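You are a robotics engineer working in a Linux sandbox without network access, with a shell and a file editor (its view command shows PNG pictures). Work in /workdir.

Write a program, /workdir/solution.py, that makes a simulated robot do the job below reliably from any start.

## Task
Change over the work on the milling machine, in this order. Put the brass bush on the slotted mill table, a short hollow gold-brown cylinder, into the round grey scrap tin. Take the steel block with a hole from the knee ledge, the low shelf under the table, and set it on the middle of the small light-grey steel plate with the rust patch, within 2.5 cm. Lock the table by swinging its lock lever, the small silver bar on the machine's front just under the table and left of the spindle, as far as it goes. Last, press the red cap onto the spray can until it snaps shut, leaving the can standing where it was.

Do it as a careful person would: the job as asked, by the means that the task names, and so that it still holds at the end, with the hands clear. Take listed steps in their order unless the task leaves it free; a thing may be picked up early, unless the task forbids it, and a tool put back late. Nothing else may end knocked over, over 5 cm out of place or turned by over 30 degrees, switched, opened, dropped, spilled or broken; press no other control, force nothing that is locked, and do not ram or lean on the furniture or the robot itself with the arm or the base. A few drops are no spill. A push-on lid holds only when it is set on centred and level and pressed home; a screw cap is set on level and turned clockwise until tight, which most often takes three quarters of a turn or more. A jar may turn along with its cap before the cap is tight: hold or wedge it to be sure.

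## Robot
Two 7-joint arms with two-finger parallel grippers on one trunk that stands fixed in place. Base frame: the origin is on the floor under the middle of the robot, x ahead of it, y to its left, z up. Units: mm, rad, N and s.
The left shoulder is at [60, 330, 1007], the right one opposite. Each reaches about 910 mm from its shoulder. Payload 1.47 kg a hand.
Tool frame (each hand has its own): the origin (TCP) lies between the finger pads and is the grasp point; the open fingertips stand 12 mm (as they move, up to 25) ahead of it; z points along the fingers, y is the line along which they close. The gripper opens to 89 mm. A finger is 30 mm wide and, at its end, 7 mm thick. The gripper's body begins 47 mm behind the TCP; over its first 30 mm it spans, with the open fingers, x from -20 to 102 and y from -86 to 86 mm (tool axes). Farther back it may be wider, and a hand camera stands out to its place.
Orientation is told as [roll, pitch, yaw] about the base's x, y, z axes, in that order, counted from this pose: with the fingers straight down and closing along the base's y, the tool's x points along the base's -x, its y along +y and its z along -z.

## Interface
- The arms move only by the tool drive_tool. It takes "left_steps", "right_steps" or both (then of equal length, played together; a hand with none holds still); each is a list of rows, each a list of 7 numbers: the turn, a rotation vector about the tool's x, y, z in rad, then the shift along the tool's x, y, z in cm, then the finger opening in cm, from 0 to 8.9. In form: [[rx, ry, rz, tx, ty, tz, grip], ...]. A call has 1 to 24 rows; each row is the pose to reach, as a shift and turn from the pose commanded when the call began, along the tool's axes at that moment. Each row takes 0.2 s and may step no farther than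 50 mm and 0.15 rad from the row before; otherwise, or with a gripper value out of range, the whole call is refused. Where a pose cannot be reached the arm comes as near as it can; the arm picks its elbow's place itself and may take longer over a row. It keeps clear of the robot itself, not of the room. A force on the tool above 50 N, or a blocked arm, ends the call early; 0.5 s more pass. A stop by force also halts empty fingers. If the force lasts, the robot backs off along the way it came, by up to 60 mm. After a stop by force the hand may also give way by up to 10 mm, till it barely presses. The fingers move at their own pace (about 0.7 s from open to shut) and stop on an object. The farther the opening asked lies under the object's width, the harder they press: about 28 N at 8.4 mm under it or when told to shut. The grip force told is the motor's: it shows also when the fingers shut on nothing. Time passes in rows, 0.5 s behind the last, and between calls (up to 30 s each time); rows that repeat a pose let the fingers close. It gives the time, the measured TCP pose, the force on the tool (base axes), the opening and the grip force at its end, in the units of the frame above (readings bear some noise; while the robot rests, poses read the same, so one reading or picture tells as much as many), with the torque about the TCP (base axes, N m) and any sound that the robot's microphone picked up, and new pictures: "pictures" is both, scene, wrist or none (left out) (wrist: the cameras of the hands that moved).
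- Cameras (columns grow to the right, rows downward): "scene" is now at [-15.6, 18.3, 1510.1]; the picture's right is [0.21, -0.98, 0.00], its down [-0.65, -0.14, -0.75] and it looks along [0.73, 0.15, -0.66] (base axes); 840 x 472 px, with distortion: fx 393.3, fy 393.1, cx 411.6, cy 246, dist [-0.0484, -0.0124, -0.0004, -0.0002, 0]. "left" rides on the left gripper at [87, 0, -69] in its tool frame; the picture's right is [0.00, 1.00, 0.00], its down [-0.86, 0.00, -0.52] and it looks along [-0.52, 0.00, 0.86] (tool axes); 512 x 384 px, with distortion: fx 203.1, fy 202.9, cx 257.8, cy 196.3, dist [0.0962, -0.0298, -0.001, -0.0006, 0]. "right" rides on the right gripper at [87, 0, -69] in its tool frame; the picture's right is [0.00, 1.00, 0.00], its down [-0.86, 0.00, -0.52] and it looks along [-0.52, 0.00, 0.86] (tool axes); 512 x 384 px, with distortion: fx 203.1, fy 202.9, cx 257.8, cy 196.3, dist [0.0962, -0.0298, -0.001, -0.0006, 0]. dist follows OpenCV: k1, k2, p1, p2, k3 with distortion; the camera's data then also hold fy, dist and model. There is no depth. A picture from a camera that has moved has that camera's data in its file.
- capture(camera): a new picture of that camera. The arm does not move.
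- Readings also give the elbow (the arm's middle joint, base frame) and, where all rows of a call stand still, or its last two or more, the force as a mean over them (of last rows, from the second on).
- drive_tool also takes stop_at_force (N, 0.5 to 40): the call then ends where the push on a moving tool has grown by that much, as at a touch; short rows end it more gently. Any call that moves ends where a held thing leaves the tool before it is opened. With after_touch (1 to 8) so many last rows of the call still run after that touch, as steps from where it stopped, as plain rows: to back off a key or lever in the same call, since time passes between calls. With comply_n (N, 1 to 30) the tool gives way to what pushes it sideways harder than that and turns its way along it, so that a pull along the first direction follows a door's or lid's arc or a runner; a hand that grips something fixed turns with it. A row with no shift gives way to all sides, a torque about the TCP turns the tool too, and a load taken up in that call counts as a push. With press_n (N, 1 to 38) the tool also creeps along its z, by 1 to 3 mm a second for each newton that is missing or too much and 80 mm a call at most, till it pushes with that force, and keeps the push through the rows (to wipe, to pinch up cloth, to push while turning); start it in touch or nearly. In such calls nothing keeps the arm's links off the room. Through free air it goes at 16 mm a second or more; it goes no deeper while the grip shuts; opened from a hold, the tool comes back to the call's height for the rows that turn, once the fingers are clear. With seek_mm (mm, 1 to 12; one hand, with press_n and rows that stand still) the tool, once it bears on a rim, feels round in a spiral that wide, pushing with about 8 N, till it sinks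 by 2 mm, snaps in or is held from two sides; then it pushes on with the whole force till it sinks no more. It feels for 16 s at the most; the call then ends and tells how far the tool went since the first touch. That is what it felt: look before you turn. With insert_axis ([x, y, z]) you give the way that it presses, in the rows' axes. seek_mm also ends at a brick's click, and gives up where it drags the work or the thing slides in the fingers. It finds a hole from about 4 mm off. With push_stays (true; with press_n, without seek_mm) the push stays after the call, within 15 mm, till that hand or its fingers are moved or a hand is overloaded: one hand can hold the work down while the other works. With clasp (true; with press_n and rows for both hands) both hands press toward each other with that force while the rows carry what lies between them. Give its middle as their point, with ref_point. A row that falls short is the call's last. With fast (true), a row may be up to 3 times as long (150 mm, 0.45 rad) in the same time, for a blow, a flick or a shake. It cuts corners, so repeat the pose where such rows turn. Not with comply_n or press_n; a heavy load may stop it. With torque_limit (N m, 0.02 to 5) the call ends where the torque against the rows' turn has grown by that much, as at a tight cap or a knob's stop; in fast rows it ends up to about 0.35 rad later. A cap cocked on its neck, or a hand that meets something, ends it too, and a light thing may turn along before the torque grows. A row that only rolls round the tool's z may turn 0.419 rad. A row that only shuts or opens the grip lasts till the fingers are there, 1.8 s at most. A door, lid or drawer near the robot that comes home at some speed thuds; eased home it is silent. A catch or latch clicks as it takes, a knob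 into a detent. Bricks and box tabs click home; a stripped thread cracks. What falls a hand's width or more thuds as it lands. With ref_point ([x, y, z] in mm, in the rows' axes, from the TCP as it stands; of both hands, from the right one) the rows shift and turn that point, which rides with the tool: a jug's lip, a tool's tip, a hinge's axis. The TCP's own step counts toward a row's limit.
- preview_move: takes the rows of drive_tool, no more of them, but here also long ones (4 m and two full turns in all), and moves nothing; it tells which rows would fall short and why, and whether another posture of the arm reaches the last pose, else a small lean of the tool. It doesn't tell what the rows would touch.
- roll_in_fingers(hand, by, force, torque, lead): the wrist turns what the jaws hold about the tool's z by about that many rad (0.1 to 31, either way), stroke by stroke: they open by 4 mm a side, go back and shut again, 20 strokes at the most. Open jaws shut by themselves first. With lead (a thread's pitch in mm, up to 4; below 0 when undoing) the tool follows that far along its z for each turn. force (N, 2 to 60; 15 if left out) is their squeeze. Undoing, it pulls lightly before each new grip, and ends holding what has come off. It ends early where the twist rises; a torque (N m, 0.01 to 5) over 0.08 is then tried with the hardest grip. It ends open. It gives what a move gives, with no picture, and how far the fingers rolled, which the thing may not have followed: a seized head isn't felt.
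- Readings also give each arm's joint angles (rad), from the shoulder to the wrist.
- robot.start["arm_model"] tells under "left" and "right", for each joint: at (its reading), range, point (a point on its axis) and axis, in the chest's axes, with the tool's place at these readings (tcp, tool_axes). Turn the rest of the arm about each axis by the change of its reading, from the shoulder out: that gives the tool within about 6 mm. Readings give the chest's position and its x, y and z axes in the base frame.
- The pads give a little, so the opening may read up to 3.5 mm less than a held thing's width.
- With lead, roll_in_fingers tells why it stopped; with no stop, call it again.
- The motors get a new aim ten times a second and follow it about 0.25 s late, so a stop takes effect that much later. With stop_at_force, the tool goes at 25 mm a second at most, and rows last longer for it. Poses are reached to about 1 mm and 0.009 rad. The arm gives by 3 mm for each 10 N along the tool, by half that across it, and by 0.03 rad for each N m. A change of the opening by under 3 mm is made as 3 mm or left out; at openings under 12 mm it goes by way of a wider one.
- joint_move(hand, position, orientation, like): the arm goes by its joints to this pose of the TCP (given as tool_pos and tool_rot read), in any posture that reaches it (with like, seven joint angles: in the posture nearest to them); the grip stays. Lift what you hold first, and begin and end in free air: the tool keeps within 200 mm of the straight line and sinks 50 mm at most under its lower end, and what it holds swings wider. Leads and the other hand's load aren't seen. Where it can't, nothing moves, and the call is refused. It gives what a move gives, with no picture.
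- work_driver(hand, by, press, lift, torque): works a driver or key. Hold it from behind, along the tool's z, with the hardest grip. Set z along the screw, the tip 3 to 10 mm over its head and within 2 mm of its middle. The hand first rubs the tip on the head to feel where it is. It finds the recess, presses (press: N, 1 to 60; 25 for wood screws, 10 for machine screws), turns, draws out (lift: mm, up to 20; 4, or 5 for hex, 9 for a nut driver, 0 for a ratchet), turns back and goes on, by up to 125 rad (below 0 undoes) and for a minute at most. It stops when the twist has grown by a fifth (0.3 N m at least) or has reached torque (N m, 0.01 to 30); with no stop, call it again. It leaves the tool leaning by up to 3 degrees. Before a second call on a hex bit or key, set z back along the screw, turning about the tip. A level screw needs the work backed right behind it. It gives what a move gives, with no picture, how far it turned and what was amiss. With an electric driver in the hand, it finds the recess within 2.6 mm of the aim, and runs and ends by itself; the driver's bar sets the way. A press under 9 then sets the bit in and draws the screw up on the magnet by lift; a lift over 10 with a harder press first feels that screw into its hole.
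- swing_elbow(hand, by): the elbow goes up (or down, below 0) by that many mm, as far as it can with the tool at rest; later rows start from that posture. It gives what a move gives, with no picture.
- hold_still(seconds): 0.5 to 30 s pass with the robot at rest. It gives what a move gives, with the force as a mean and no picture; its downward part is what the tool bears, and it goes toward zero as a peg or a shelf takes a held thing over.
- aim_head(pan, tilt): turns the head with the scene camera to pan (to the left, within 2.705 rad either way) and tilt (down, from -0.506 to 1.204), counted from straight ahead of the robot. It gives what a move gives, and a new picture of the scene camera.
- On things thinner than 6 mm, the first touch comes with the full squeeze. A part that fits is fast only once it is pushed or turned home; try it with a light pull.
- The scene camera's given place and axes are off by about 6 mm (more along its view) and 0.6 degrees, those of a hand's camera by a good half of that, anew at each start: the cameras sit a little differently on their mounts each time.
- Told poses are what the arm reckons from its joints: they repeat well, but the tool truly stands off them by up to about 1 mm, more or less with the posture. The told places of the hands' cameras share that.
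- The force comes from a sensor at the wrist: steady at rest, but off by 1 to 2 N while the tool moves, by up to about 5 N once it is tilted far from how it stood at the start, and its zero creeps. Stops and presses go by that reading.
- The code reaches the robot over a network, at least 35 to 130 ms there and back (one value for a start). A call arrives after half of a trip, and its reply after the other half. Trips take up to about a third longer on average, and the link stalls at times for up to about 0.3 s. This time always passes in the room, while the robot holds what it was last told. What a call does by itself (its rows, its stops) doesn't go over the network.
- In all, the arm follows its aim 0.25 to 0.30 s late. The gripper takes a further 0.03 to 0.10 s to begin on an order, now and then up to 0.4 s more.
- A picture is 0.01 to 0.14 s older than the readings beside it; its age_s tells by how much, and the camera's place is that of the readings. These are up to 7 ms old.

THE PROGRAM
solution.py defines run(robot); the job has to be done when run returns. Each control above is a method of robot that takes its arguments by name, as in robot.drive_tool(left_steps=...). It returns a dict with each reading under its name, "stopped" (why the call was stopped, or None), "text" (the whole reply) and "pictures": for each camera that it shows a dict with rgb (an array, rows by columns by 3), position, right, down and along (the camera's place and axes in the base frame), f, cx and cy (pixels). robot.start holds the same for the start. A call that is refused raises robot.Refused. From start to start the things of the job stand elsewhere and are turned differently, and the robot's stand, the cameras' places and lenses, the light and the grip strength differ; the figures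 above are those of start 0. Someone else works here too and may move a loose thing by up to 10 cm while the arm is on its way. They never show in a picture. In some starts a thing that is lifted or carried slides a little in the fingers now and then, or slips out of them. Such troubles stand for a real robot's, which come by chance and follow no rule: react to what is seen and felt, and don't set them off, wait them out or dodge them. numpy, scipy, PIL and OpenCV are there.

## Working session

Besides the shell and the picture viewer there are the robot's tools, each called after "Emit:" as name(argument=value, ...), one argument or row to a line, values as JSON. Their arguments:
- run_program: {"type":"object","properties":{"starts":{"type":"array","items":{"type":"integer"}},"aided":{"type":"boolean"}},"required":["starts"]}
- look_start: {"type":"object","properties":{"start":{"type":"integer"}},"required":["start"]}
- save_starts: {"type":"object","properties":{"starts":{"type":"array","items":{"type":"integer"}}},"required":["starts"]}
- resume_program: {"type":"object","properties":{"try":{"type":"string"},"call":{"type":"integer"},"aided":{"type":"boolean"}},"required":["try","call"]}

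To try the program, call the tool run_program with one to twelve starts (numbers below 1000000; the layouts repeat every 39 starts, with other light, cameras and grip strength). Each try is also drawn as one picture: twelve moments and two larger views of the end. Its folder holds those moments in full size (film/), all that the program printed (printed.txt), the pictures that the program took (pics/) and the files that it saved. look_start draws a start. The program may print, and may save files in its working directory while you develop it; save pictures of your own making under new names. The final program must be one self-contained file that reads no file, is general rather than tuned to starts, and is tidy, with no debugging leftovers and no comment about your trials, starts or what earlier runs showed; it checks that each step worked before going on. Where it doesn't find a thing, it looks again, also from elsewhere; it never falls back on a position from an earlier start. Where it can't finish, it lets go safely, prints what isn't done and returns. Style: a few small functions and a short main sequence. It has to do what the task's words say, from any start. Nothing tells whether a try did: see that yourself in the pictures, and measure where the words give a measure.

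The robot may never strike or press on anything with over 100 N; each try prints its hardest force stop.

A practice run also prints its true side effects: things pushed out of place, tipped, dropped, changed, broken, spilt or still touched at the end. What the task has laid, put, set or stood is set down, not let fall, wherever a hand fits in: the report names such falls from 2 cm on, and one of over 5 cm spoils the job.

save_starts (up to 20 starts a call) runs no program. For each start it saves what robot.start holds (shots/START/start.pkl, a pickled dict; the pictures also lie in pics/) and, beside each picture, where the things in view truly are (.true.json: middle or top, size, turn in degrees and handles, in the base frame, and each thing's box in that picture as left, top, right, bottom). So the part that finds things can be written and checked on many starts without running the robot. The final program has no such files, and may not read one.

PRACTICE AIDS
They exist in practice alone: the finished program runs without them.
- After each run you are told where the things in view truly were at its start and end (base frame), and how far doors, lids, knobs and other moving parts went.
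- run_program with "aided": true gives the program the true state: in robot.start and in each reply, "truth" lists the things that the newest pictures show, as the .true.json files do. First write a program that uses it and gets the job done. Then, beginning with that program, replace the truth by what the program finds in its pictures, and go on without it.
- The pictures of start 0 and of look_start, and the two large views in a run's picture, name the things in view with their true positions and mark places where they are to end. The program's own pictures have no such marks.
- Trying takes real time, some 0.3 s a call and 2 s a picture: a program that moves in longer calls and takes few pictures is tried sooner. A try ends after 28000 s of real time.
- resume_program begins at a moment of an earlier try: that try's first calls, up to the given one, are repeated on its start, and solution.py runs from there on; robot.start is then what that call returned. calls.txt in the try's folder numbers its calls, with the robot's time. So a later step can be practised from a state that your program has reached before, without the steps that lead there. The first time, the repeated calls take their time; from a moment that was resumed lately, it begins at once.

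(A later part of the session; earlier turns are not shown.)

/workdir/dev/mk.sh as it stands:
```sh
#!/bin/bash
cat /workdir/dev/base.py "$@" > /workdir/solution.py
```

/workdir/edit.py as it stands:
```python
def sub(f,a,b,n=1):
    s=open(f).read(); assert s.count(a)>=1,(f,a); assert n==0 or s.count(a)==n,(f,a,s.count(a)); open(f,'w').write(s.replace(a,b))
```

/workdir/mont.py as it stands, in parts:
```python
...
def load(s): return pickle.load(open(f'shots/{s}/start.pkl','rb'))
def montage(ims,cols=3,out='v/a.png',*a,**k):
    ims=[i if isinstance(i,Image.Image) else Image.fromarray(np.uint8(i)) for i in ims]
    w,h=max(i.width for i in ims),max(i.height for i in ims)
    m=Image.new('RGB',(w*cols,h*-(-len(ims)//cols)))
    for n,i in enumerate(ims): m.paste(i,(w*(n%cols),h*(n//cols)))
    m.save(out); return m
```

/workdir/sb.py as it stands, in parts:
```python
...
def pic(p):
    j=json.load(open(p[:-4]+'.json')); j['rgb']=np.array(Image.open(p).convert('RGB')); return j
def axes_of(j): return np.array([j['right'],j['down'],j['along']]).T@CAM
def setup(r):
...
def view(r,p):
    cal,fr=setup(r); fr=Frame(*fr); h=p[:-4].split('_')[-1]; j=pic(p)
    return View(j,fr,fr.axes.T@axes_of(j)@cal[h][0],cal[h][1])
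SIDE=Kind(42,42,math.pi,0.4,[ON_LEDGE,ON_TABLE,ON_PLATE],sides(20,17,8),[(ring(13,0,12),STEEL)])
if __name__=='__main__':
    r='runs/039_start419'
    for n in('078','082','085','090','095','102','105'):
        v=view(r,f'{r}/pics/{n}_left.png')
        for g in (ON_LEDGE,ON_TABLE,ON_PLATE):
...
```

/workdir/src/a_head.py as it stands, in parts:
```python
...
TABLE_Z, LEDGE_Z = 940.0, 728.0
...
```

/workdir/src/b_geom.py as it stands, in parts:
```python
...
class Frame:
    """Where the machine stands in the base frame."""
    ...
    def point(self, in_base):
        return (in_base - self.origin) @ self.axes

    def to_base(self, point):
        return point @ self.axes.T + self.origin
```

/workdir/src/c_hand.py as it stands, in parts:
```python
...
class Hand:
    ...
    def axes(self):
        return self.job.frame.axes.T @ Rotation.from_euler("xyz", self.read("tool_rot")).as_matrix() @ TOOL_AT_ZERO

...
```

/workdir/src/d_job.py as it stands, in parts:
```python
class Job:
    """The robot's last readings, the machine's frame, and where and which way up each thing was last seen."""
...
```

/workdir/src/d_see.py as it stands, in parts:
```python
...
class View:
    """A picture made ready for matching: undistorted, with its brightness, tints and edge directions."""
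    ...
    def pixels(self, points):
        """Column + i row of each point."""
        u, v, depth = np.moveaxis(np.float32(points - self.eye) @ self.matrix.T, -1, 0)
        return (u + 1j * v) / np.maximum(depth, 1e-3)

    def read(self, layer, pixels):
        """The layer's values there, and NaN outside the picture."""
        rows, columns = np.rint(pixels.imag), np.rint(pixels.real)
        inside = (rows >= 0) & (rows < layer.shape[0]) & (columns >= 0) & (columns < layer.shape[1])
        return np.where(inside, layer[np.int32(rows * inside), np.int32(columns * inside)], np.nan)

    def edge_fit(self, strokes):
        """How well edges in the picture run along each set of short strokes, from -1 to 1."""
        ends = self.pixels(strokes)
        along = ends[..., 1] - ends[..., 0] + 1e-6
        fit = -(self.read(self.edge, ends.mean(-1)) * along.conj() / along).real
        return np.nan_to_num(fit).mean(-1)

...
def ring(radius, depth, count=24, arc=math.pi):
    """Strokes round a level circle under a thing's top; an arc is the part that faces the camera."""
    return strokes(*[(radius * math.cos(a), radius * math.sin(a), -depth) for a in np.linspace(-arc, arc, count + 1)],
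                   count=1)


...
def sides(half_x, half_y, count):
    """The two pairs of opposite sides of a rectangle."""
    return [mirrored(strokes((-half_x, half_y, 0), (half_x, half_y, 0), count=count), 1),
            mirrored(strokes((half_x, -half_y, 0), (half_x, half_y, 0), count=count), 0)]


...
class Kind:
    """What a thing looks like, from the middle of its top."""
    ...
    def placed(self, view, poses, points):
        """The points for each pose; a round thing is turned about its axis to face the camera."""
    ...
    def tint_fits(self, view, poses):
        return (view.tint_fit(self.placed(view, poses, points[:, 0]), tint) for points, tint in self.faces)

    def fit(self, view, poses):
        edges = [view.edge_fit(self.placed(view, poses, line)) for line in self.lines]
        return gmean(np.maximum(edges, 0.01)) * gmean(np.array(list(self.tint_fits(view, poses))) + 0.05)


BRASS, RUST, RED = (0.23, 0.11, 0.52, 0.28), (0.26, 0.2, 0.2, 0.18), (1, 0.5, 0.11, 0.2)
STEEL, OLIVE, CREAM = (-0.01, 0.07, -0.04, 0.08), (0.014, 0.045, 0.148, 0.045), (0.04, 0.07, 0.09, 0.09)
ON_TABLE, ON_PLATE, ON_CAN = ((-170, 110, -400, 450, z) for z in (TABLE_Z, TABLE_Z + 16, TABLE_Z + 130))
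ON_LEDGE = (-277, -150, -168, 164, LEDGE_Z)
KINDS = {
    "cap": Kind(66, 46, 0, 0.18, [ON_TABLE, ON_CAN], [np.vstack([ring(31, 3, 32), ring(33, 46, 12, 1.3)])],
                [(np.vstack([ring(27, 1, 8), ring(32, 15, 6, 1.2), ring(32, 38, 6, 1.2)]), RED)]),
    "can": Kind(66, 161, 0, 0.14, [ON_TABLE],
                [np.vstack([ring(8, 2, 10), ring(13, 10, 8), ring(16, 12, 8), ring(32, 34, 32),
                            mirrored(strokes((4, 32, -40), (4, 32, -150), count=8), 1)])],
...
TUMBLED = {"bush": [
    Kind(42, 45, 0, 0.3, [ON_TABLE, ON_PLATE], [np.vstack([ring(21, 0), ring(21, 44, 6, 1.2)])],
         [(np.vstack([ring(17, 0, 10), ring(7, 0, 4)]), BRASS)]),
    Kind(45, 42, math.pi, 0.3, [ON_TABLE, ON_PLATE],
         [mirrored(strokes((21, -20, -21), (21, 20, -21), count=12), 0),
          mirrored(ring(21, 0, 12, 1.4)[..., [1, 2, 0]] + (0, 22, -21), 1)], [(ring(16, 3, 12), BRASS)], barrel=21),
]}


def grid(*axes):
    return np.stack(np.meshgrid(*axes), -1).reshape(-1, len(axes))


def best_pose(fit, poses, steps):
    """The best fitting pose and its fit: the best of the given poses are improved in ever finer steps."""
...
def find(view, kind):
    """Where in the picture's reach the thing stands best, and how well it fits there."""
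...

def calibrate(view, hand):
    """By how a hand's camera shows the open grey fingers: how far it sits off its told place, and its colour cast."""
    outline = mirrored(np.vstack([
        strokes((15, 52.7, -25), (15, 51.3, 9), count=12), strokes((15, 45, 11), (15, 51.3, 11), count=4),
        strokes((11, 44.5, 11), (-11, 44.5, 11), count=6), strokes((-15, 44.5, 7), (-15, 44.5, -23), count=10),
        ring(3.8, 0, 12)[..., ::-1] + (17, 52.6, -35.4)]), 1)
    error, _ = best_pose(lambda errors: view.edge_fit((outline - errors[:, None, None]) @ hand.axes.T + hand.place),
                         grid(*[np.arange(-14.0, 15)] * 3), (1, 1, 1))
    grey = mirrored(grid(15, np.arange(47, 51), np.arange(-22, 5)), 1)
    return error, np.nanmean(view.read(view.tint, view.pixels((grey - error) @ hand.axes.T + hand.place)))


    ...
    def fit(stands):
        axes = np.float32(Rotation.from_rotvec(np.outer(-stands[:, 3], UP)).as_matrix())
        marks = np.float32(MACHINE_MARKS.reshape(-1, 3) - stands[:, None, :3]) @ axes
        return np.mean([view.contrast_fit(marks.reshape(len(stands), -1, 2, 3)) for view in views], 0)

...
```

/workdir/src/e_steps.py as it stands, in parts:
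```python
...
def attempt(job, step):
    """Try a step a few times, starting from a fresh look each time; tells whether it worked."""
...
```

```bash
cd /workdir && cat > sb2.py <<'E'
from sb import *
r='runs/039_start419'
def four(hx,hy,n): return [h for s in sides(hx,hy,n) for h in np.split(s,2)]
V={n:view(r,f'{r}/pics/{n}_left.png') for n in('082','085','090','095','102','105')}
for hx,hy in((20,17),(21,18),(19,16),(21.5,18.5),(22,19),(18,15)):
  K=replace(SIDE,lines=four(hx,hy,8)); out=[]
  for n,v in V.items():
    poses=grid(np.arange(-222,-204,3.),np.arange(48,66,3.),770,np.arange(0,3.14,.175))
    p,f=best_pose(lambda P:K.fit(v,P),poses,(3,3,0,.15))
    out.append(f"{f:.2f}")
    if n=='085': d=(p.round(1),[round(float(v.edge_fit(K.placed(v,p[None],l))[0]),2) for l in K.lines],[round(float(t[0]),2) for t in K.tint_fits(v,p[None])])
  print(hx,hy,out,d)
K=replace(SIDE,lines=four(21,18,8))
for n,v in V.items():
    for g in (ON_LEDGE,ON_TABLE,ON_PLATE):
        p,f=find(v,replace(K,grounds=[g]))
        if p is not None: print(n,g[4],p.round(1),round(float(f),2))
E
export OMP_NUM_THREADS=1; python sb2.py; for r in 016_start5 025_start4; do ls runs/$r/pics | grep png | tr '\n' ' '; cat runs/$r/printed.txt | cut -c1-150 | head -20; done
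```

```text
20 17 ['0.40', '0.43', '0.44', '0.40', '0.43', '0.45'] (array([-216. ,   57. ,  770. ,    2.3]), [0.45, 0.45, 0.81, 0.52], [0.75])
21 18 ['0.54', '0.54', '0.55', '0.50', '0.57', '0.55'] (array([-216. ,   55. ,  770. ,    2.4]), [0.68, 0.57, 0.81, 0.65], [0.75])
19 16 ['0.24', '0.38', '0.40', '0.31', '0.28', '0.36'] (array([-216.8,   56.4,  770. ,    2.3]), [0.42, 0.45, 0.74, 0.35], [0.75])
21.5 18.5 ['0.53', '0.54', '0.56', '0.52', '0.58', '0.56'] (array([-216. ,   54.9,  770. ,    2.4]), [0.76, 0.59, 0.77, 0.62], [0.75])
22 19 ['0.50', '0.49', '0.54', '0.52', '0.56', '0.50'] (array([-216.4,   54.6,  770. ,    2.4]), [0.63, 0.57, 0.62, 0.59], [0.76])
18 15 ['0.22', '0.29', '0.33', '0.22', '0.26', '0.27'] (array([-215.7,   55. ,  770. ,    2.4]), [0.38, 0.19, 0.47, 0.48], [0.75])
082 728.0 [-216.6   54.9  770.     2.3] 0.54
082 940.0 [-145.2  165.5  982.     1.3] 0.15
082 956.0 [-159.8  159.   998.     2.5] 0.13
085 728.0 [-216.1   55.   770.     2.4] 0.54
090 940.0 [ 43.  181.  982.    1.6] 0.38
090 956.0 [ 17.  193.2 998.    3. ] 0.36
095 940.0 [ 26.8  87.2 982.    1.3] 0.45
095 956.0 [ 11.   83.9 998.    1.3] 0.39
102 728.0 [-216.1   55.   770.     2.3] 0.57
102 940.0 [-140.   164.8  982.     1.1] 0.15
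102 956.0 [-161.3  158.6  998.     2.6] 0.14
105 728.0 [-216.4   54.9  770.     2.3] 0.55
000_left.png 000_right.png 000_scene.png 009_scene.png 017_left.png 025_left.png 028_left.png 029_left.png 035_left.png 036_left.png 041_scene.png 050_left.png 065_scene.png 066_scene.png 067_scene.png set_block: the left hand did not get through (stopped in row 7 (left hand): the held thing left the tool; the commanded pose is now the measured one)
set_block: neither hand has a free way there
set_block: neither hand has a free way there
set_block: neither hand has a free way there
Not done: block onto the plate; lock the table; cap onto the can
000_left.png 000_right.png 000_scene.png 001_left.png 002_right.png 011_right.png 019_left.png 026_left.png 034_left.png 044_left.png 048_left.png 053_left.png 058_left.png 063_left.png 067_left.png 072_left.png 077_left.png 082_left.png 085_left.png 090_left.png 095_left.png 100_left.png 104_left.png 110_left.png 127_left.png 131_left.png 134_left.png 139_left.png 143_left.png 147_left.png 150_left.png 154_left.png 158_left.png 163_left.png 167_left.png 170_left.png 174_left.png 178_left.png 183_left.png sabotage
scrap_bush: dropped on purpose
scrap_bush: did not find the bush
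scrap_bush: did not find the bush
scrap_bush: did not find the bush
False [ -57.  216. 1001.    0.] bush
set_block: the left hand did not get through (stopped in row 8 (left hand): the held thing left the tool; the commanded pose is now the measured one)
set_block: neither hand has a free way there
set_block: neither hand has a free way there
set_block: neither hand has a free way there
False [ 37.  86. 982.   1.] block1
```

```bash
cd /workdir && ls -la dev; cat mk.sh; for f in dev/*.py; do echo "== $f"; head -40 $f; done | cut -c1-170 | head -220
```

```text
total 68
drwxr-xr-x  2 agent agent 4096 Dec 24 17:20 .
drwxr-xr-x 13 agent agent 4096 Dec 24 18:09 ..
-rw-r--r--  1 agent agent 3252 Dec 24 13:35 aid.py
-rw-r--r--  1 agent agent 3965 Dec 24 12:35 base.py
-rw-r--r--  1 agent agent 1374 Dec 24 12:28 e1.py
-rw-r--r--  1 agent agent 1610 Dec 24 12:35 e2.py
-rw-r--r--  1 agent agent  850 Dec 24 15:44 exp.py
-rw-r--r--  1 agent agent 1907 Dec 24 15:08 log.py
-rw-r--r--  1 agent agent 5304 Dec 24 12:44 m1.py
-rwxr-xr-x  1 agent agent   65 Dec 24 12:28 mk.sh
-rw-r--r--  1 agent agent  180 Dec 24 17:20 once.py
-rw-r--r--  1 agent agent  984 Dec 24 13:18 res.py
-rw-r--r--  1 agent agent 1528 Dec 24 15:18 sab.py
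-rw-r--r--  1 agent agent  614 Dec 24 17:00 stops.py
-rw-r--r--  1 agent agent  411 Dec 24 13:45 x1.py
-rw-r--r--  1 agent agent  547 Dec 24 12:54 x2.py
cat src/a_head.py src/b_geom.py src/d_see.py src/c_hand.py src/d_job.py src/e_steps.py $@ > solution.py
== dev/aid.py


import pickle,types
NAMES=dict(bush='blind bush',tin='scrap tin',block='half-chamfered steel block',plate='steel plate',cap='lid',can='penetrating oil can',lever='table lock lever')
K=types.SimpleNamespace
KINDS=dict(bush=K(width=42,height=45,period=0),tin=K(width=86,height=60,period=0),block=K(width=42,height=36,period=math.pi/2),plate=K(width=100,height=16,period=math.pi)
LOG=[]
def things(rep):
    t=rep['truth']; return {x['name']:x for x in (t['things'] if isinstance(t,dict) else t)}
class Job:
    def __init__(s,robot):
        s.robot=robot; s.reply=robot.start; s.truth=things(robot.start); s.seen={}
        t=s.truth['table lock lever']; yaw=math.atan2(t['axis'][1],t['axis'][0]); o=np.array(t['pivot'])-about_z(yaw)@LEVER_PIVOT
        s.frame=Frame(o[0],o[1],yaw); s.hands=[Hand(s,n) for n in('left','right')]; s.fr=(o[0],o[1],yaw); s.log('start',robot.start)
    def log(s,tag,rep):
        now=things(rep); s.truth.update(now)
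        for cam,p in rep['pictures'].items():
            q={k:v for k,v in p.items() if k!='rgb'}; q['png']=cv2.imencode('.png',p['rgb'])[1]
            LOG.append(dict(tag=tag,cam=cam,pic=q,frame=s.fr,now=now,all=dict(s.truth),rep={k:v for k,v in s.reply.items() if k not in('pictures','truth','text')},prior=d
        if rep['pictures']: pickle.dump(LOG,open('log.pkl','wb'))
    def get(s,k):
        t=s.truth[NAMES[k]]; p=s.frame.point(np.array(t['centre'],float)); return np.array([p[0],p[1],t['foot_top_z'][1],math.radians(t['yaw'])-s.frame.yaw])
    def boxes(s,errand=None):
        return MACHINE+[(p[0],p[0],p[1],p[1],p[2]-KINDS[k].height,p[2],KINDS[k].width/2) for k,p in s.seen.items() if k!='plate' and not(errand and (k==errand.thing or k=
    def park(s):
        for h in s.hands: h.park()
    def scan(s,h):
        rep=s.robot.capture(camera=h.name); s.log('scan',rep); found=set(); now=things(rep); y=h.place[1]
        for k in KINDS:
            if NAMES[k] in now and abs(s.get(k)[1]-y)<260 and (s.get(k)[2]<900)==(h.place[2]<1000): s.seen[k]=s.get(k); found.add(k)
        return found
    def look(s,h,k):
        s.log('look '+k,s.robot.capture(camera=h.name)); old=s.seen[k]; s.seen[k]=s.get(k); d=np.linalg.norm((s.seen[k]-old)[:3])
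        if 12<d<105 and (k in('tin','plate','can') or abs(old[2]-s.seen[k][2])<3): print('look',k,np.round(old,1),np.round(s.seen[k],1),s.truth[NAMES[k]]['tilt'],'t',s.re
        return d
    def in_hand(s,h,e):
        s.log('held '+e.thing,s.robot.capture(camera=h.name))
        if not s.reply['pictures'] and type(s.robot).__name__=='Fake': return e.depth*h.axes[2]+[0,0,tips_ahead(KINDS[e.thing].width)-13]
        hold=(s.get(e.thing)[:3]-h.place)@h.axes; off=hold-e.depth*h.axes[2]-[0,0,tips_ahead(KINDS[e.thing].width)-13]
        if np.linalg.norm(off)>3.5: print(h.name,'held',e.thing,off.round(1),'tilt',s.truth[NAMES[e.thing]]['tilt'],'w',h.read('gripper_width'))
== dev/base.py
import numpy as np, cv2, pickle, math
from scipy.spatial.transform import Rotation as Rot
R0=np.diag([-1.,1.,-1.])
def rmat(rpy): return Rot.from_euler('xyz',rpy).as_matrix()@R0
def rpy_of(R): return Rot.from_matrix(R@R0).as_euler('xyz').tolist()
def orient(yaw=0.,tilt=0.,spin=0.):
    "tilt>0: fingers lean forward (along heading yaw); spin about the tool z"
    return Rot.from_euler('z',yaw).as_matrix()@Rot.from_euler('y',-tilt).as_matrix()@R0@Rot.from_euler('z',spin).as_matrix()
class Bot:
    def __init__(s,robot):
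        s.r=robot; s.last=robot.start; s.grip={h:robot.start[h+'_gripper_width']/10 for h in('left','right')}
        s.grip={h:min(8.9,g) for h,g in s.grip.items()}; s.n=0; s.log=[]
    def pose(s,h): return np.array(s.last[h+'_tool_pos']),rmat(s.last[h+'_tool_rot'])
    def keep(s,rep,tag=''):
        if 'left_tool_pos' in rep: s.last=rep
        for c,p in (rep.get('pictures') or {}).items():
            s.log.append(dict(tag=tag,cam=c,pic=p,rep={k:v for k,v in rep.items() if k!='pictures'}))
        return rep
    def save(s): pickle.dump(s.log,open('log.pkl','wb'))
    def move(s,h,p,R=None,grip=None,step=40.,**kw):
        if grip is not None: s.grip[h]=grip
        for _ in range(4):
            p0,Rc=s.pose(h); Rt=Rc if R is None else R
            d=Rc.T@(np.array(p,float)-p0); rv=Rot.from_matrix(Rc.T@Rt).as_rotvec()
            n=max(1,math.ceil(np.linalg.norm(d)/step),math.ceil(np.linalg.norm(rv)/0.13))
            rows=[[*(rv*k/n),*(d*k/n/10),s.grip[h]] for k in range(1,min(n,24)+1)]
            rep=s.keep(s.r.drive_tool(**{h+'_steps':[[float(x) for x in r] for r in rows]},**kw))
            if n<=24 or rep['stopped']: break
        p0,_=s.pose(h)
        print(h,'->',np.round(p,0),'err',np.round(p0-p,1),'stop',rep['stopped'],'F',rep[h+'_ft_force'],'w',rep[h+'_gripper_width'],'q',rep[h+'_joint angles'],'elb',rep[h+
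        return rep
    def snap(s,cam,tag=''): return s.keep(s.r.capture(camera=cam),tag)
    def head(s,pan,tilt,tag=''): return s.keep(s.r.aim_head(pan=pan,tilt=tilt),tag)
def rod(a,t):
    K=np.array([[0,-a[2],a[1]],[a[2],0,-a[0]],[-a[1],a[0],0]]); return np.eye(3)+np.sin(t)*K+(1-np.cos(t))*K@K
class Arm:
    def __init__(s,start,h):
        m=start['arm_model'][h]; s.at=np.array(m['at']); s.rng=np.array(m['range']); o=np.array(start['chest position'])
        s.pt=np.array(m['point'])+o; s.ax=np.array(m['axis']); s.ax/=np.linalg.norm(s.ax,axis=1,keepdims=True); s.tcp=np.array(m['tcp'])+o; s.T=np.array(m['tool_axes']).T
    def fk(s,q):
== dev/e1.py
def run(robot):
    b=Bot(robot)
    print(b.move('left',[300,560,1250],orient(0,0))['text'])
    b.move('right',[300,-560,1250],orient(0,0))
    print(b.head(0,0.75,'h0')['text'])
    b.head(0,0.15,'h1')
    b.head(0.6,0.6,'h2')
    b.head(-0.6,0.6,'h3')
    b.head(0,1.2,'h4')
    b.move('left',[420,400,1150],orient(-0.9,1.0)); print(b.snap('left','l0')['text'])
    b.move('left',[420,400,1300],orient(-0.9,2.0)); b.snap('left','l1')
    b.move('left',[400,400,1100],orient(-0.5,0.8))
    b.move('left',[380,380,900],orient(-0.9,1.2)); b.snap('left','l2')
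    b.move('left',[400,170,860],orient(0,1.1)); b.snap('left','l3'); b.head(0.2,0.9,'h5')
    b.move('left',[440,160,830],orient(0,1.4)); b.snap('left','l4')
    b.move('left',[380,380,900],orient(0,1.0))
    b.move('left',[380,380,1200],orient(0,0.5))
    b.move('left',[630,300,1120],orient(0,0.5)); b.snap('left','l5')
    b.move('left',[680,383,1060],orient(0,0.3)); b.snap('left','l6'); b.head(0.3,0.5,'h6')
    b.move('right',[420,-400,1150],orient(0.7,1.0)); b.snap('right','r0')
    b.move('right',[420,-450,1300],orient(0.8,2.0)); b.snap('right','r1')
    b.move('right',[450,-300,1200],orient(0,1.0))
    b.move('right',[650,-270,1170],orient(0,1.2)); b.snap('right','r2'); b.head(-0.3,0.5,'h7')
    b.move('right',[650,-270,1100],orient(0,1.57)); b.snap('right','r3'); b.snap('scene','h8')
    b.save()
== dev/e2.py
def run(robot):
    b=Bot(robot)
    print(robot.preview_move(left_steps=[[0,0,0,0,10,0,8.9]]))
    print(jm(b,'left',[420,350,1150],top(0,30))['text'])
    jm(b,'right',[420,-350,1150],top(0,30))
    b.head(0,0.7,'park'); b.snap('left'); b.snap('right')
    b.move('right',[400,-120,1150],top(60,70)); b.move('left',[420,150,1150],top(0,50)); b.snap('right','handside')
    b.move('left',[420,150,1150],top(0,50),grip=5.6); b.snap('right','handside56'); b.snap('scene')
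    b.move('left',[420,150,1150],top(0,50),grip=0); b.snap('right','handside0'); b.snap('left','closed')
    b.move('right',[420,-350,1150],top(0,30))
    b.move('left',[450,165,950],top(0,55),grip=8.9); b.snap('left','ledge950')
    b.move('left',[470,165,850],top(0,55)); b.snap('left','ledge850')
    b.move('left',[470,165,800],top(0,65)); b.snap('left','ledge800')
    b.move('left',[440,200,830],top(0,60))
    b.move('left',[480,290,800],top(-45,70)); b.snap('left','side'); b.snap('scene')
    b.move('left',[440,250,900],top(0,55)); b.move('left',[440,250,1100],top(0,40))
    b.move('left',[600,300,1120],top(0,30)); b.snap('left','survey')
    b.move('left',[640,235,1050],top(0,20)); b.snap('left','bush')
    b.move('left',[660,383,1060],top(0,20)); b.snap('left','tin')
    b.move('right',[540,-200,1170],top(0,45)); b.snap('right','survey')
    b.move('right',[660,-270,1170],top(0,45)); b.snap('right','can')
    b.move('right',[720,-270,1140],top(0,45)); b.snap('right','can'); b.snap('scene')
    b.move('right',[540,-200,1170],top(0,45))
    b.move('right',[570,-130,1030],top(0,45)); b.snap('right','cap')
    b.save()
== dev/exp.py

def run(robot):
    job=Job(robot); attempt(job,find_work); fresh=False; par=int(abs(robot.start['left_tool_pos'][0])*10)%2; out=[]
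    for k in range(10):
        BUSH.depth=(20,8)[(k+par)%2]
        try:
            if not fresh:
                p0=job.seen.get('bush'); is_home(job,BUSH)
                if p0 is not None: out.append('landed %s %s'%((job.seen['bush']-p0)[:3].round(),kindname(job.kinds['bush'])))
            fresh=False
            hand=fetch(job,BUSH); hold=hold_of(hand,BUSH)
            out.append('d%d %.0f'%(BUSH.depth,(hand.axes@(hold-[0,0,tips_ahead(42)-13]))[2]-BUSH.depth)); fresh=True
        except Failed as e: out.append('d%d %s'%(BUSH.depth,'SLIP' if 'left the tool' in str(e) else str(e)[:24]))
        for hand in job.hands:
            with contextlib.suppress(Failed): recover(hand)
    print(' | '.join(out))
== dev/log.py


import pickle,inspect
NAMES=dict(bush='blind bush',tin='scrap tin',block='half-chamfered steel block',plate='steel plate',cap='lid',can='penetrating oil can',lever='table lock lever')
LOG=[]; ALL={}; FR=[]
def things(rep):
    t=rep.get('truth') or []; return {x['name']:x for x in (t['things'] if isinstance(t,dict) else t)}
def log(job,tag,rep):
    now=things(rep); ALL.update(now)
    if not FR and 'table lock lever' in ALL:
        t=ALL['table lock lever']; yaw=math.atan2(t['axis'][1],t['axis'][0]); o=np.array(t['pivot'])-about_z(yaw)@LEVER_PIVOT; FR.extend((o[0],o[1],yaw))
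    for cam,p in rep['pictures'].items():
        q={k:v for k,v in p.items() if k!='rgb'}; q['png']=cv2.imencode('.png',p['rgb'])[1]
        LOG.append(dict(tag=tag,cam=cam,pic=q,frame=tuple(FR),used=(*job.frame.origin[:2],job.frame.yaw),now=now,all=dict(ALL),rep={k:v for k,v in job.reply.items() if k 
    pickle.dump(LOG,open('log.pkl','wb'))
def view(self):
    if not LOG: log(self.job,'start',self.robot.start)
    rep=self.robot.capture(camera=self.name); f=inspect.currentframe().f_back
    if f.f_code.co_name=='views': f=f.f_back
    n=f.f_code.co_name
    log(self.job,{'look':lambda:'look '+f.f_locals['name'],'hold_of':lambda:'held '+f.f_locals['errand'].thing,'see_lever':lambda:'lever'}.get(n,lambda:n)(),rep)
    return View(rep["pictures"][self.name], self.job.frame, self.axes @ self.eye_error, self.cast)
Hand.view=view
def kindname(k):
    for n in KINDS:
        for i,q in enumerate([KINDS[n],*TUMBLED.get(n,[])]):
            if q is k: return n+(str(i) if i else '')
def wrapf(fn,label):
    def g(*a):
        r=fn(*a); LOG[-1]['found'].append((label or kindname(a[1]),*r)); pickle.dump(LOG,open('log.pkl','wb')); return r
    return g
find=wrapf(find,None); find_held=wrapf(find_held,None); find_lever=wrapf(find_lever,'lever')
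== dev/m1.py

NAMES=dict(bush='blind bush',tin='scrap tin',block='half-chamfered steel block',plate='steel plate',cap='lid',can='penetrating oil can',lever='table lock lever')
class Job:
    def __init__(s,robot):
        s.robot=robot; s.reply=robot.start; s.truth={}; s.note(robot.start)
        t=s.truth['table lock lever']; yaw=math.atan2(t['axis'][1],t['axis'][0]); o=np.array(t['pivot'])-about_z(yaw)@LEVER_PIVOT
        s.frame=Frame(o[0],o[1],yaw); s.hands=[Hand(s,n) for n in('left','right')]
    def note(s,rep):
        t=rep['truth']; 
        for x in (t['things'] if isinstance(t,dict) else t): s.truth[x['name']]=x
    def get(s,k):
        t=s.truth[NAMES[k]]; p=s.frame.point(np.array(t['centre'],float)); return np.array([p[0],p[1],t['foot_top_z'][1],math.radians(t['yaw'])-s.frame.yaw])
def show(h,tag,*ks):
    j=h.job; r=j.reply
    print(tag,np.round(h.place,1),'F',r[h.name+'_ft_force'],'M',r[h.name+'_moment'],'w',r[h.name+'_gripper_width'],r[h.name+'_finger_force'],'q',np.round(h.read('joint an
    if ks:
        j.note(j.robot.capture(camera=h.name))
        for k in ks: t=j.truth[NAMES[k]]; print('    ',k,{a:t.get(a) for a in('centre','tilt','foot_top_z','now','yaw')})
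def pinch(spot,depth,width,axes): return spot[:3]-UP*depth-axes[:,2]*(tips_ahead(width)-13)
def run(robot):
    j=Job(robot); r=math.radians
    bush,tin=j.get('bush'),j.get('tin')
    def opts(h):
        for t in (15,20,25,30,35):
            a=aim(h.bearing(bush),r(t)); b=aim(h.bearing(tin),r(t)); g=pinch(bush,8,42,a); d=pinch(np.r_[tin[:2],997],8,42,b)
            yield t*.5,[(np.r_[-190,g[1],1090],a,70),(g+60*UP,a,70),(g,a,70),(g+65*UP,a,42),(d+69*UP,b,42),(d,b,47)]
    h,rt=begin_best(j.hands,opts,MACHINE); a=rt[0][1]; print(h.name,'tilt %.0f head %.0f'%(np.degrees(np.arccos(-a[2,2])),np.degrees(np.arctan2(a[1,2],a[0,2]))),end='; ')
    h.follow(rt[2:3],stop_at_force=8); h.grip(0); show(h,'grip'); h.follow(rt[3:5]); show(h,'over','bush')
    h.line(rt[5][0]-12*UP,stop_at_force=3,step=5); show(h,'down','bush'); h.grip(47); show(h,'open','bush','tin'); h.line(h.place+60*UP,step=15); show(h,'up','bush','tin'
    blk,pl=j.get('block'),j.get('plate')
    def opts(h):
        for t in (35,45,55,62):
            hd=wrap(blk[3],math.pi/2); a=aim(hd,r(t)); b=aim(h.bearing(pl),r(t)); g=pinch(blk,6,42,a); d=pinch(np.r_[pl[:2],992],6,42,b)
            hv=g+55*UP-about_z(hd)[:,0]*30; col=np.array([-245,135,g[2]+15])
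            yield t*.1,[(np.r_[hv[:2],1060],a,62),(hv,a,62),(g,a,62),(g+12*UP,a,42),(col,a,42),(np.r_[col[:2],1025],a,42),(d+35*UP,b,42),(d,b,62)]
```

```bash
cd /workdir && cat dev/res.py; cat dev/sab.py; cat dev/once.py; cat dev/stops.py; cat edit.py; cp -r src src_v5; cp solution.py final_v3.py; sed -n 48,60p runs/039_start419/calls.txt
```

```text
def resumed(robot,trydir,hand=None,opening=None):
    st=pickle.load(open('/workdir/shots/0/start.pkl','rb')); robot.start.setdefault('arm_model',st['arm_model'])
    L=pickle.load(open(f'/workdir/runs/{trydir}/log.pkl','rb')); j=Job.__new__(Job)
    j.robot=robot; j.reply=robot.start; j.fr=L[0]['frame']; j.frame=Frame(*j.fr); j.hands=[Hand(j,n) for n in('left','right')]
    l=[l for l in L if l['rep']['clock']<=robot.start['clock']+.01][-1]; j.truth=l['all']; j.seen=l['prior']
    for h in j.hands:
        h.parked=h.name!=hand
        if h.name==hand: h.opening=opening; mine=h
    return j,mine
def show(h,tag,*ks):
    j=h.job; r=j.reply
    print(tag,np.round(h.place,1),'F',np.round(h.force,1),(r['stopped'] or '')[:18],h.heard,end=' ')
    if ks:
        j.truth.update(things(j.robot.capture(camera=h.name)))
        for k in ks: t=j.truth[NAMES[k]]; print(k,[t[a] for a in('centre','tilt','now') if t.get(a) is not None][-1 if k=='lever' else 0:],end=' ')
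    print()

_fetch=fetch; SAB=[]
def fetch(job,errand):
    hand=_fetch(job,errand)
    if errand in WHAT and errand.thing not in SAB:
        SAB.append(errand.thing); rng=np.random.default_rng(int(abs(job.robot.start['left_tool_pos'][0])*10))
        p=hand.place; goal=job.seen[errand.target][:3]; hold=hold_of(hand,errand)
        if errand is BUSH:
            to=p+level(goal-p)*rng.uniform(0,0.4)+[rng.uniform(-30,10),0,0]; a=rng.uniform(-2.4,2.4)
            hand.line(to,Rotation.from_rotvec(np.array([math.cos(a),math.sin(a),0])*rng.uniform(.6,.8)).as_matrix()@hand.axes)
            hand.line(hand.place-UP*rng.uniform(0,25),stop_at_force=4)
        else:
            a=rng.choice([0,math.pi])+rng.uniform(-.5,.5)
            if rng.uniform()<.5:
                hand.line(p+level(goal-p)*rng.uniform(.8,1)); hand.line(hand.place,Rotation.from_rotvec(np.array([math.cos(a),math.sin(a),0])*.0+hand.axes[:,2]*rng.choice([-1,1])*1.2).as_matrix()@hand.axes)
            else:
                hand.line(hand.place-UP*170); hand.line(hand.place,Rotation.from_rotvec(hand.axes[:,2]*rng.choice([-1,1])*1.2).as_matrix()@hand.axes)
                hand.line(hand.place-UP*55,stop_at_force=4)
        hand.grip(70); print('sabotage'); hand.line(hand.place+40*UP)
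        raise Failed('dropped on purpose')
    return hand
WHAT=[BUSH,BLOCK]
def run(robot):
    job=Job(robot)
    if attempt(job,find_work):
        for step,n in((scrap_bush,'bush'),(set_block,'block')): print(attempt(job,step), job.seen[n].round(),kindname(job.kinds[n]))


_lower,FAILED=lower,set()
def lower(job,hand,errand):
    _lower(job,hand,errand)
    if errand.thing not in FAILED:
        FAILED.add(errand.thing); raise Failed("deliberate")


_drive=Hand.drive
def drive(self,poses,**k):
    import inspect
    p0,f0,j0=self.place,self.force,self.read("joint angles")
    r=_drive(self,poses,**k)
    who='<'.join(f.function for f in inspect.stack()[1:5] if f.function not in('line','move','follow'))
    if r or ('lower' in who and self.place[1]>0 and abs(self.axes[2,2])<.85) or 'recover' in who:
        print(f"{self.job.reply['clock']:.0f} {self.name[0]} {who} {p0.round()}->{self.place.round()} aim {poses[-1][0].round()} F {f0.round(1)}->{self.force.round(1)} j {self.read('joint angles').round(2)} {(r or '')[:75]}")
    return r
Hand.drive=drive
def sub(f,a,b,n=1):
    s=open(f).read(); assert s.count(a)>=1,(f,a); assert n==0 or s.count(a)==n,(f,a,s.count(a)); open(f,'w').write(s.replace(a,b))
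48 95.5 s drive_tool
49 98.8 s drive_tool
50 99.8 s drive_tool
51 99.9 s capture
52 101.7 s drive_tool
53 104.9 s drive_tool
54 106.7 s drive_tool
55 107.7 s drive_tool
56 108.5 s drive_tool
57 110.9 s drive_tool
58 112.7 s drive_tool
59 115.0 s joint_move
60 117.0 s drive_tool
```

Emit:
save_starts(
  starts=[419,241],
)

```text
shots/419: start.pkl, pics/000_scene.true.json, pics/000_right.true.json, pics/000_left.true.json
shots/241: start.pkl, pics/000_scene.true.json, pics/000_right.true.json, pics/000_left.true.json
```

```bash
cd /workdir && python - <<'E'
from edit import sub
sub('src/d_see.py','''[(ring(16, 3, 12), BRASS)], barrel=21),
]}''','''[(ring(16, 3, 12), BRASS)], barrel=21),
], "block": [
    Kind(42, 42, math.pi, 0.38, [ON_LEDGE, (-170, -30, 100, 450, TABLE_Z + 16)],
         [side for pair in sides(21, 18, 8) for side in np.split(pair, 2)], [(ring(13, 0, 12), STEEL)]),
]}''')
E
cat > dev/res2.py <<'E'


import pickle
class Proxy:
    def __init__(s,robot,start): s._r=robot; s.start=start
    def __getattr__(s,k): return getattr(s._r,k)
def run(robot):
    for n in (419,241):
        st=pickle.load(open(f'/workdir/shots/{n}/start.pkl','rb'))
        if np.allclose(st['chest position'],robot.start['chest position'],atol=.05) and n==START: break
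    job=Job(Proxy(robot,st)); job.reply=robot.start
    job.frame=Frame(*pickle.load(open(f'/workdir/v/cache_{RUN}.pkl','rb'))[1]); job.touched={'bush','block'}
    for h in job.hands: h.parked=h.name!=HAND
    print(attempt(job,set_block),job.seen.get('block'),job.kinds['block'] is KINDS['block'])
    if FULL: print(attempt(job,lock_table),attempt(job,cap_can),attempt(job,park))
_find,_held=find,find_held
def find(view,kind):
    r=_find(view,kind)
    if kind is KINDS['block'] or kind in [k for k in TUMBLED['block'] if k is kind]: print('  find',kind is KINDS['block'],None if r[0] is None else r[0].round(1),round(float(r[1]),2))
    return r
def find_held(view,kind,hand):
    r=_held(view,kind,hand); print('  held',r[0].round(1),round(float(r[1]),2),hand.read('gripper_width')); return r
START,RUN,HAND,FULL=419,'039_start419','left',True
E
sh mk.sh dev/res2.py
```

```text
(no output)
```

Emit:
resume_program(
  try="039_start419",
  call=58,
)

```text
start 419: the program ran to its end; ended at 284 s after 104 calls; force stops 0; side effects: block knee tipped; picture: runs/042_start419/film.png
truly, at the start (base frame, mm): blind bush middle [665.0, 245.0, 978.0], turned -90.0 degrees; scrap tin middle [645.0, 394.0, 970.0], turned -90.0 degrees; half-chamfered steel block middle [492.0, 165.0, 746.0], turned -76.0 degrees; steel plate middle [665.0, 245.0, 948.0], turned -90.0 degrees; table lock lever middle [570.0, 165.0, 815.0], turned to 0.0 degrees (shut 0.0, open 70.0); penetrating oil can middle [744.0, -265.0, 1021.0], turned -57.0 degrees; quill lock lever middle [693.0, -98.0, 1332.0], turned to 0.0 degrees (shut 0.0, open 80.0); quill middle [725.0, 30.0, 1292.0], slid to -0.0 (shut 0.0, open 60.0); lid middle [605.0, -130.0, 963.0], turned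 -90.0 degrees
truly, at the end (base frame, mm): blind bush middle [644.0, 395.0, 974.0], turned -75.0 degrees; scrap tin middle [643.0, 394.0, 970.0], turned -90.0 degrees; half-chamfered steel block middle [665.0, 245.0, 977.0], turned -170.0 degrees; steel plate middle [665.0, 245.0, 948.0], turned -90.0 degrees; table lock lever middle [570.0, 172.0, 806.0], turned to 70.0 degrees (shut 0.0, open 70.0); penetrating oil can middle [745.0, -266.0, 1021.0], turned -57.0 degrees; green tray middle [50.0, -920.0, 914.0], turned -89.0 degrees
truly, parts that move: table lock lever turns from 0 (shut) to 70 (open) degrees: 0 at the start, 0 to 70 on the way, 70 at the end; quill lock lever turns from 0 (shut) to 80 (open) degrees: 0 at the start, 0 to 0 on the way, 0 at the end; quill slides from 0 (shut) to 60 (open) mm: -0 at the start, -0 to -0 on the way, -0 at the end; spindle turns from 0 (shut) to 360 (open) degrees: 0 at the start, 0 to 0 on the way, 0 at the end; saddle lock lever turns from 0 (shut) to 70 (open) degrees: 0 at the start, 0 to 0 on the way, 0 at the end; mill table slides from -60 (shut) to 60 (open) mm: 0 at the start, 0 to 0 on the way, 0 at the end; right table handwheel turns from 0 (shut) to 360 (open) degrees: 0 at the start, 0 to 0 on the way, 0 at the end; left table handwheel turns from 0 (shut) to 360 (open) degrees: 0 at the start, 0 to 0 on the way, 0 at the end
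  find True [ 80.8 350.  992.    0. ] 0.26
  find False [-1.284e+02  1.948e+02  9.980e+02 -1.000e-01] 0.17
  find True [-218.8   54.6  764.     0.8] 0.29
  find False [-216.2   54.   770.     2.3] 0.55
  find True [-180.4  -88.8  764.     0. ] 0.32
  find False [-215.8   54.3  770.     2.3] 0.53
  held [-2.3380e+02  1.1590e+02  1.0233e+03 -8.0000e-01] 0.49 35.9
  held [-1.9810e+02  2.3250e+02  1.0301e+03 -1.0000e-01] 0.52 35.9
  find True [-53.3 208.7 976.    1.4] 0.33
  find False [-63.8 214.6 998.    3. ] 0.5
True [-63.8    214.6    998.       3.0125] False
  held [-1.2100e+02 -1.5990e+02  1.1617e+03  3.0000e-01] 0.42 59.6
  held [-7.850e+01 -3.046e+02  1.157e+03  1.000e-01] 0.36 59.6
True True True
```

```bash
cd /workdir && ls runs/042_start419/pics | grep png | tr '\n' ' ' && cat > zb.py <<'E'
from sb import *
from PIL import ImageDraw
def crop(r,p,pt,fr=None,half=45):
    cal,f=setup(fr or r); f=Frame(*f); h=p.split('_')[-1]; j=pic(f'{r}/pics/{p}.png')
    v=View(j,f,f.axes.T@axes_of(j)@cal[h][0],cal[h][1]); 
    P=np.array(pt,float); d=np.linalg.norm(P-v.eye); eye=f.to_base(v.eye); q=np.array([j['right'],j['down'],j['along']])@(f.to_base(P)-eye)
    uv=cv2.projectPoints(q[None],np.zeros(3),np.zeros(3),np.array([[j['f'],0,j['cx']],[0,j['fy'],j['cy']],[0,0,1]]),np.array(j['dist']))[0].ravel()
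    s=half*203/q[2]; im=Image.fromarray(j['rgb']).resize((300,300),Image.BICUBIC,box=(max(uv[0]-s,0),max(uv[1]-s,0),min(uv[0]+s,512),min(uv[1]+s,384)))
    a=np.array(im).astype(float); a=255*(a/max(np.percentile(a,99),1)).clip(0,1)**.7; im=Image.fromarray(np.uint8(a))
    ImageDraw.Draw(im).text((3,3),r[5:]+' '+p,fill='yellow'); return im
if __name__=='__main__':
    from mont import montage
    a='runs/039_start419'; b='runs/042_start419'; c='runs/037_start241'
    L=sorted(os.path.basename(p)[:-4] for p in glob.glob(b+'/pics/*_left.png'))
    print(L)
    ims=[crop(a,'065_left',(-233,135,750)),crop(a,'090_left',(-216,55,750)),crop(c,'171_right',(-205,20,750),half=60),crop(c,'143_left',(-235,130,750),half=60),crop(c,'156_right',(-235,130,750))]
    k=[l for l in L if not l.startswith('000')]
    ims+=[crop(b,k[2],(-216,55,750),a),crop(b,k[3],(-234,116,1005),a),crop(b,k[4],(-198,232,1010),a),crop(b,k[6],(-62,215,978),a)]
    d='runs/040_start428'; L=sorted(os.path.basename(p)[:-4] for p in glob.glob(d+'/pics/*_left.png')); print(L)
    ims+=[crop(d,L[-4],(-60,221,976))]
    montage(ims,5)
E
export OMP_NUM_THREADS=1; python zb.py
```

```text
079_left.png 083_left.png 090_left.png 099_left.png 101_left.png 102_left.png 112_left.png 123_right.png 155_right.png 162_right.png 168_right.png 176_right.png 178_right.png 179_right.png 192_right.png ['079_left', '083_left', '090_left', '099_left', '101_left', '102_left', '112_left']
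['000_left', '001_left', '019_left', '026_left', '034_left', '037_left', '038_left', '049_left', '053_left', '057_left', '064_left', '073_left', '075_left', '076_left', '086_left']
```

View /workdir/v/a.png

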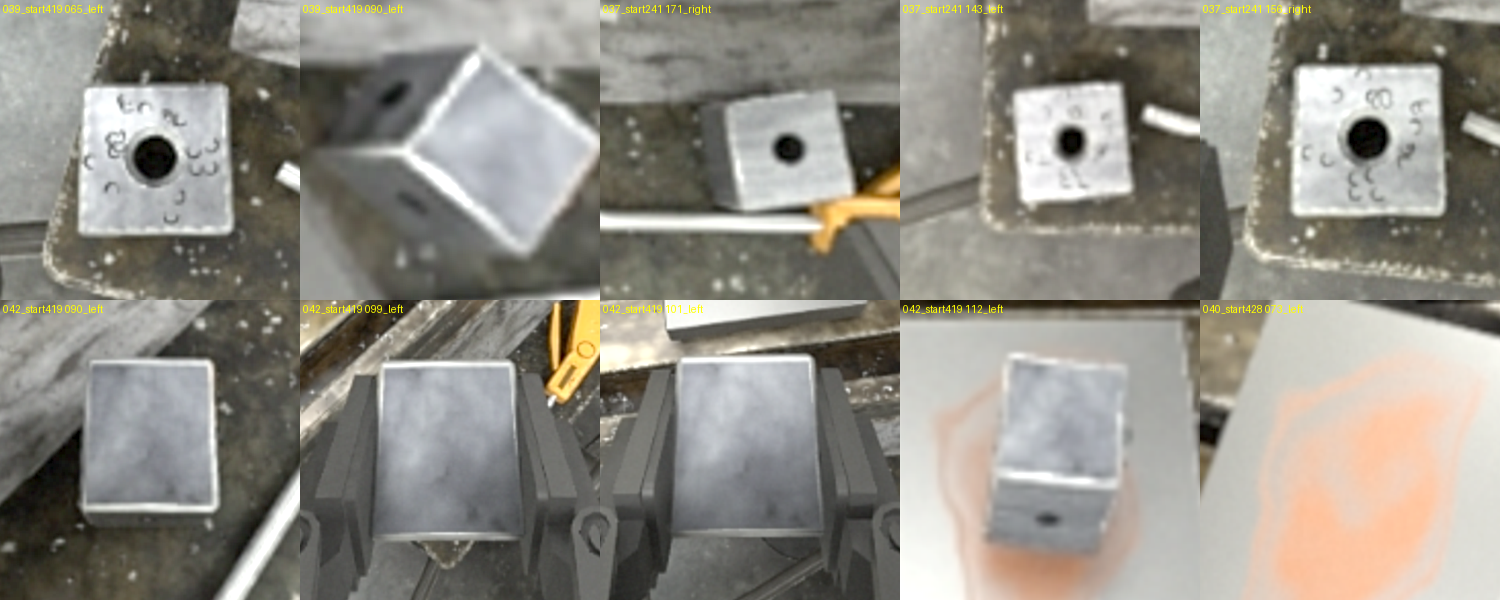

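```bash
cd /workdir && python - <<'E'
from edit import sub
sub('src/d_see.py','[side for pair in sides(21, 18, 8) for side in np.split(pair, 2)]','[side for pair in sides(18, 21, 8) for side in np.split(pair, 2)]')
sub('src/d_see.py','''def calibrate(view, hand):''','''def speckle(view, pose):
    """How unevenly light the block's upper face is; only its top is strewn with chips."""
    light = view.read(view.light, view.pixels(pose[:3] + np.vstack([ring(radius, 0, 40) for radius in (11, 13, 15)])))
    return np.nanstd(light[:, 0] - light[:, 1])


def calibrate(view, hand):''')
E
grep -n "def bring" -B2 -A14 src/*.py | head -30; grep -n "def grasp_headings\|^BLOCK\|^CAP = \|def set_block\|def scrap_bush\|def cap_can" src/*.py
cat > sp.py <<'E'
"speckle on the held pictures of plain runs"
from sb import *
import re
def one(r):
    calls=open(r+'/calls.txt').read()
    out=[]
    for p in sorted(glob.glob(r+'/pics/*.png')):
        if 'scene' in p: continue
        j=json.load(open(p[:-4]+'.json'))
        if not 1090<j['position'][2]<1150: continue
        v=view(r,p); fr=Frame(*setup(r)[1]); A=fr.axes.T@axes_of(j)
        place=fr.point(np.array(j['position']))-A@[87,0,-69]
        if place[1]<0 or place[2]>1035 or -A[2,2]>.85: continue
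        pose,fit=find_held(v,KINDS['block'],types.SimpleNamespace(place=place,axes=A))
        if fit>.3: out.append((round(float(speckle(v,pose)),3),round(float(fit),2),round(math.degrees(math.acos(-A[2,2])))))
    return r[5:],out
if __name__=='__main__':
    with mp.Pool(2) as P:
        for r,o in P.imap(one,sorted(glob.glob('runs/03[89]_*')+glob.glob('runs/040_*'))): print(r,o)
E
export OMP_NUM_THREADS=1; time python sp.py
```

```text
src/e_steps.py-201-
src/e_steps.py-202-
src/e_steps.py:203:def bring(job, errand):
src/e_steps.py-204-    """Take the thing to its target, leave it there, and see that it stays."""
src/e_steps.py-205-    hand = fetch(job, errand)
src/e_steps.py-206-    lower(job, hand, errand)
src/e_steps.py-207-    if errand is CAP:
src/e_steps.py-208-        press_shut(job, hand)
src/e_steps.py-209-    hand.grip(min(job.kinds[errand.thing].width + errand.play, OPEN))
src/e_steps.py-210-    hand.line(hand.place + 60 * UP, step=15)
src/e_steps.py-211-    job.seen[errand.thing] = job.seen[errand.target] + [0, 0, errand.rest, 0]
src/e_steps.py-212-    withdraw(hand)
src/e_steps.py-213-    if not is_home(job, errand):
src/e_steps.py-214-        raise Failed(f"the {errand.thing} is off the middle of the {errand.target}")
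src/e_steps.py-215-
src/e_steps.py-216-
src/e_steps.py-217-# ---------------------------------------------------------------- the steps
src/e_steps.py:23:BLOCK = Errand("block", "plate", [(tilt, 9) for tilt in (35, 45, 55, 63, 72)], gape=62, play=20, carry=1030,
src/e_steps.py:25:CAP = Errand("cap", "can", [(tilt, 14) for tilt in (42, 50, 34, 58)], gape=OPEN, play=23, carry=1162,
src/e_steps.py:80:def grasp_headings(hand, spot, period):
src/e_steps.py:231:def scrap_bush(job):
src/e_steps.py:236:def set_block(job):
src/e_steps.py:241:def cap_can(job):
038_start400 [(0.164, 0.69, 45), (0.13, 0.68, 45), (0.135, 0.68, 45)]
038_start401 [(0.151, 0.64, 45), (0.143, 0.65, 45), (0.153, 0.64, 45)]
038_start402 [(0.203, 0.62, 63), (0.202, 0.74, 63), (0.19, 0.74, 63)]
038_start403 [(0.141, 0.66, 45), (0.136, 0.68, 45), (0.137, 0.68, 45)]
038_start404 [(0.2, 0.69, 72), (0.227, 0.64, 72), (0.221, 0.64, 72)]
038_start405 [(0.167, 0.68, 55), (0.172, 0.67, 55), (0.179, 0.67, 55)]
038_start406 [(0.162, 0.68, 63), (0.146, 0.71, 63), (0.151, 0.71, 63)]
038_start407 [(0.186, 0.63, 45), (0.175, 0.66, 45), (0.176, 0.65, 45)]
038_start408 [(0.143, 0.68, 55), (0.144, 0.69, 55), (0.146, 0.69, 55)]
038_start409 [(0.118, 0.71, 72), (0.111, 0.72, 72), (0.114, 0.72, 72)]
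038_start410 [(0.169, 0.67, 45), (0.181, 0.66, 45), (0.173, 0.6, 45)]
038_start412 [(0.203, 0.67, 72), (0.247, 0.59, 72), (0.253, 0.57, 72)]
039_start411 [(0.184, 0.63, 45), (0.205, 0.64, 45), (0.194, 0.64, 45)]
039_start413 [(0.177, 0.6, 45), (0.226, 0.67, 45), (0.212, 0.67, 45)]
039_start414 [(0.152, 0.65, 45), (0.153, 0.7, 45), (0.152, 0.69, 45), (0.156, 0.69, 45)]
039_start415 [(0.151, 0.66, 45), (0.154, 0.61, 45), (0.154, 0.62, 45)]
039_start416 [(0.146, 0.66, 45), (0.146, 0.65, 45), (0.14, 0.63, 45)]
039_start417 [(0.168, 0.69, 55), (0.185, 0.63, 55), (0.188, 0.64, 55)]
039_start418 [(0.214, 0.6, 45), (0.188, 0.64, 46), (0.19, 0.63, 46)]
039_start419 []
039_start420 [(0.148, 0.68, 45), (0.119, 0.66, 45), (0.116, 0.66, 45)]
040_start421 [(0.173, 0.63, 45), (0.203, 0.64, 45), (0.202, 0.63, 45)]
040_start422 [(0.189, 0.72, 63), (0.2, 0.64, 63), (0.204, 0.65, 63)]
040_start423 [(0.151, 0.72, 63), (0.149, 0.69, 63), (0.146, 0.72, 63)]
040_start424 [(0.17, 0.68, 45), (0.161, 0.63, 45), (0.166, 0.64, 45)]
040_start425 [(0.198, 0.69, 63), (0.233, 0.69, 63), (0.211, 0.7, 63)]
040_start426 [(0.121, 0.61, 45), (0.115, 0.69, 45), (0.12, 0.7, 45)]
040_start427 [(0.162, 0.66, 45), (0.165, 0.66, 45), (0.166, 0.66, 45)]
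040_start428 [(0.163, 0.68, 45), (0.164, 0.72, 45), (0.163, 0.72, 45)]
040_start429 [(0.21, 0.63, 55), (0.22, 0.61, 55), (0.214, 0.59, 55)]
real	1m28.311s
user	2m45.474s
sys	0m5.595s
```

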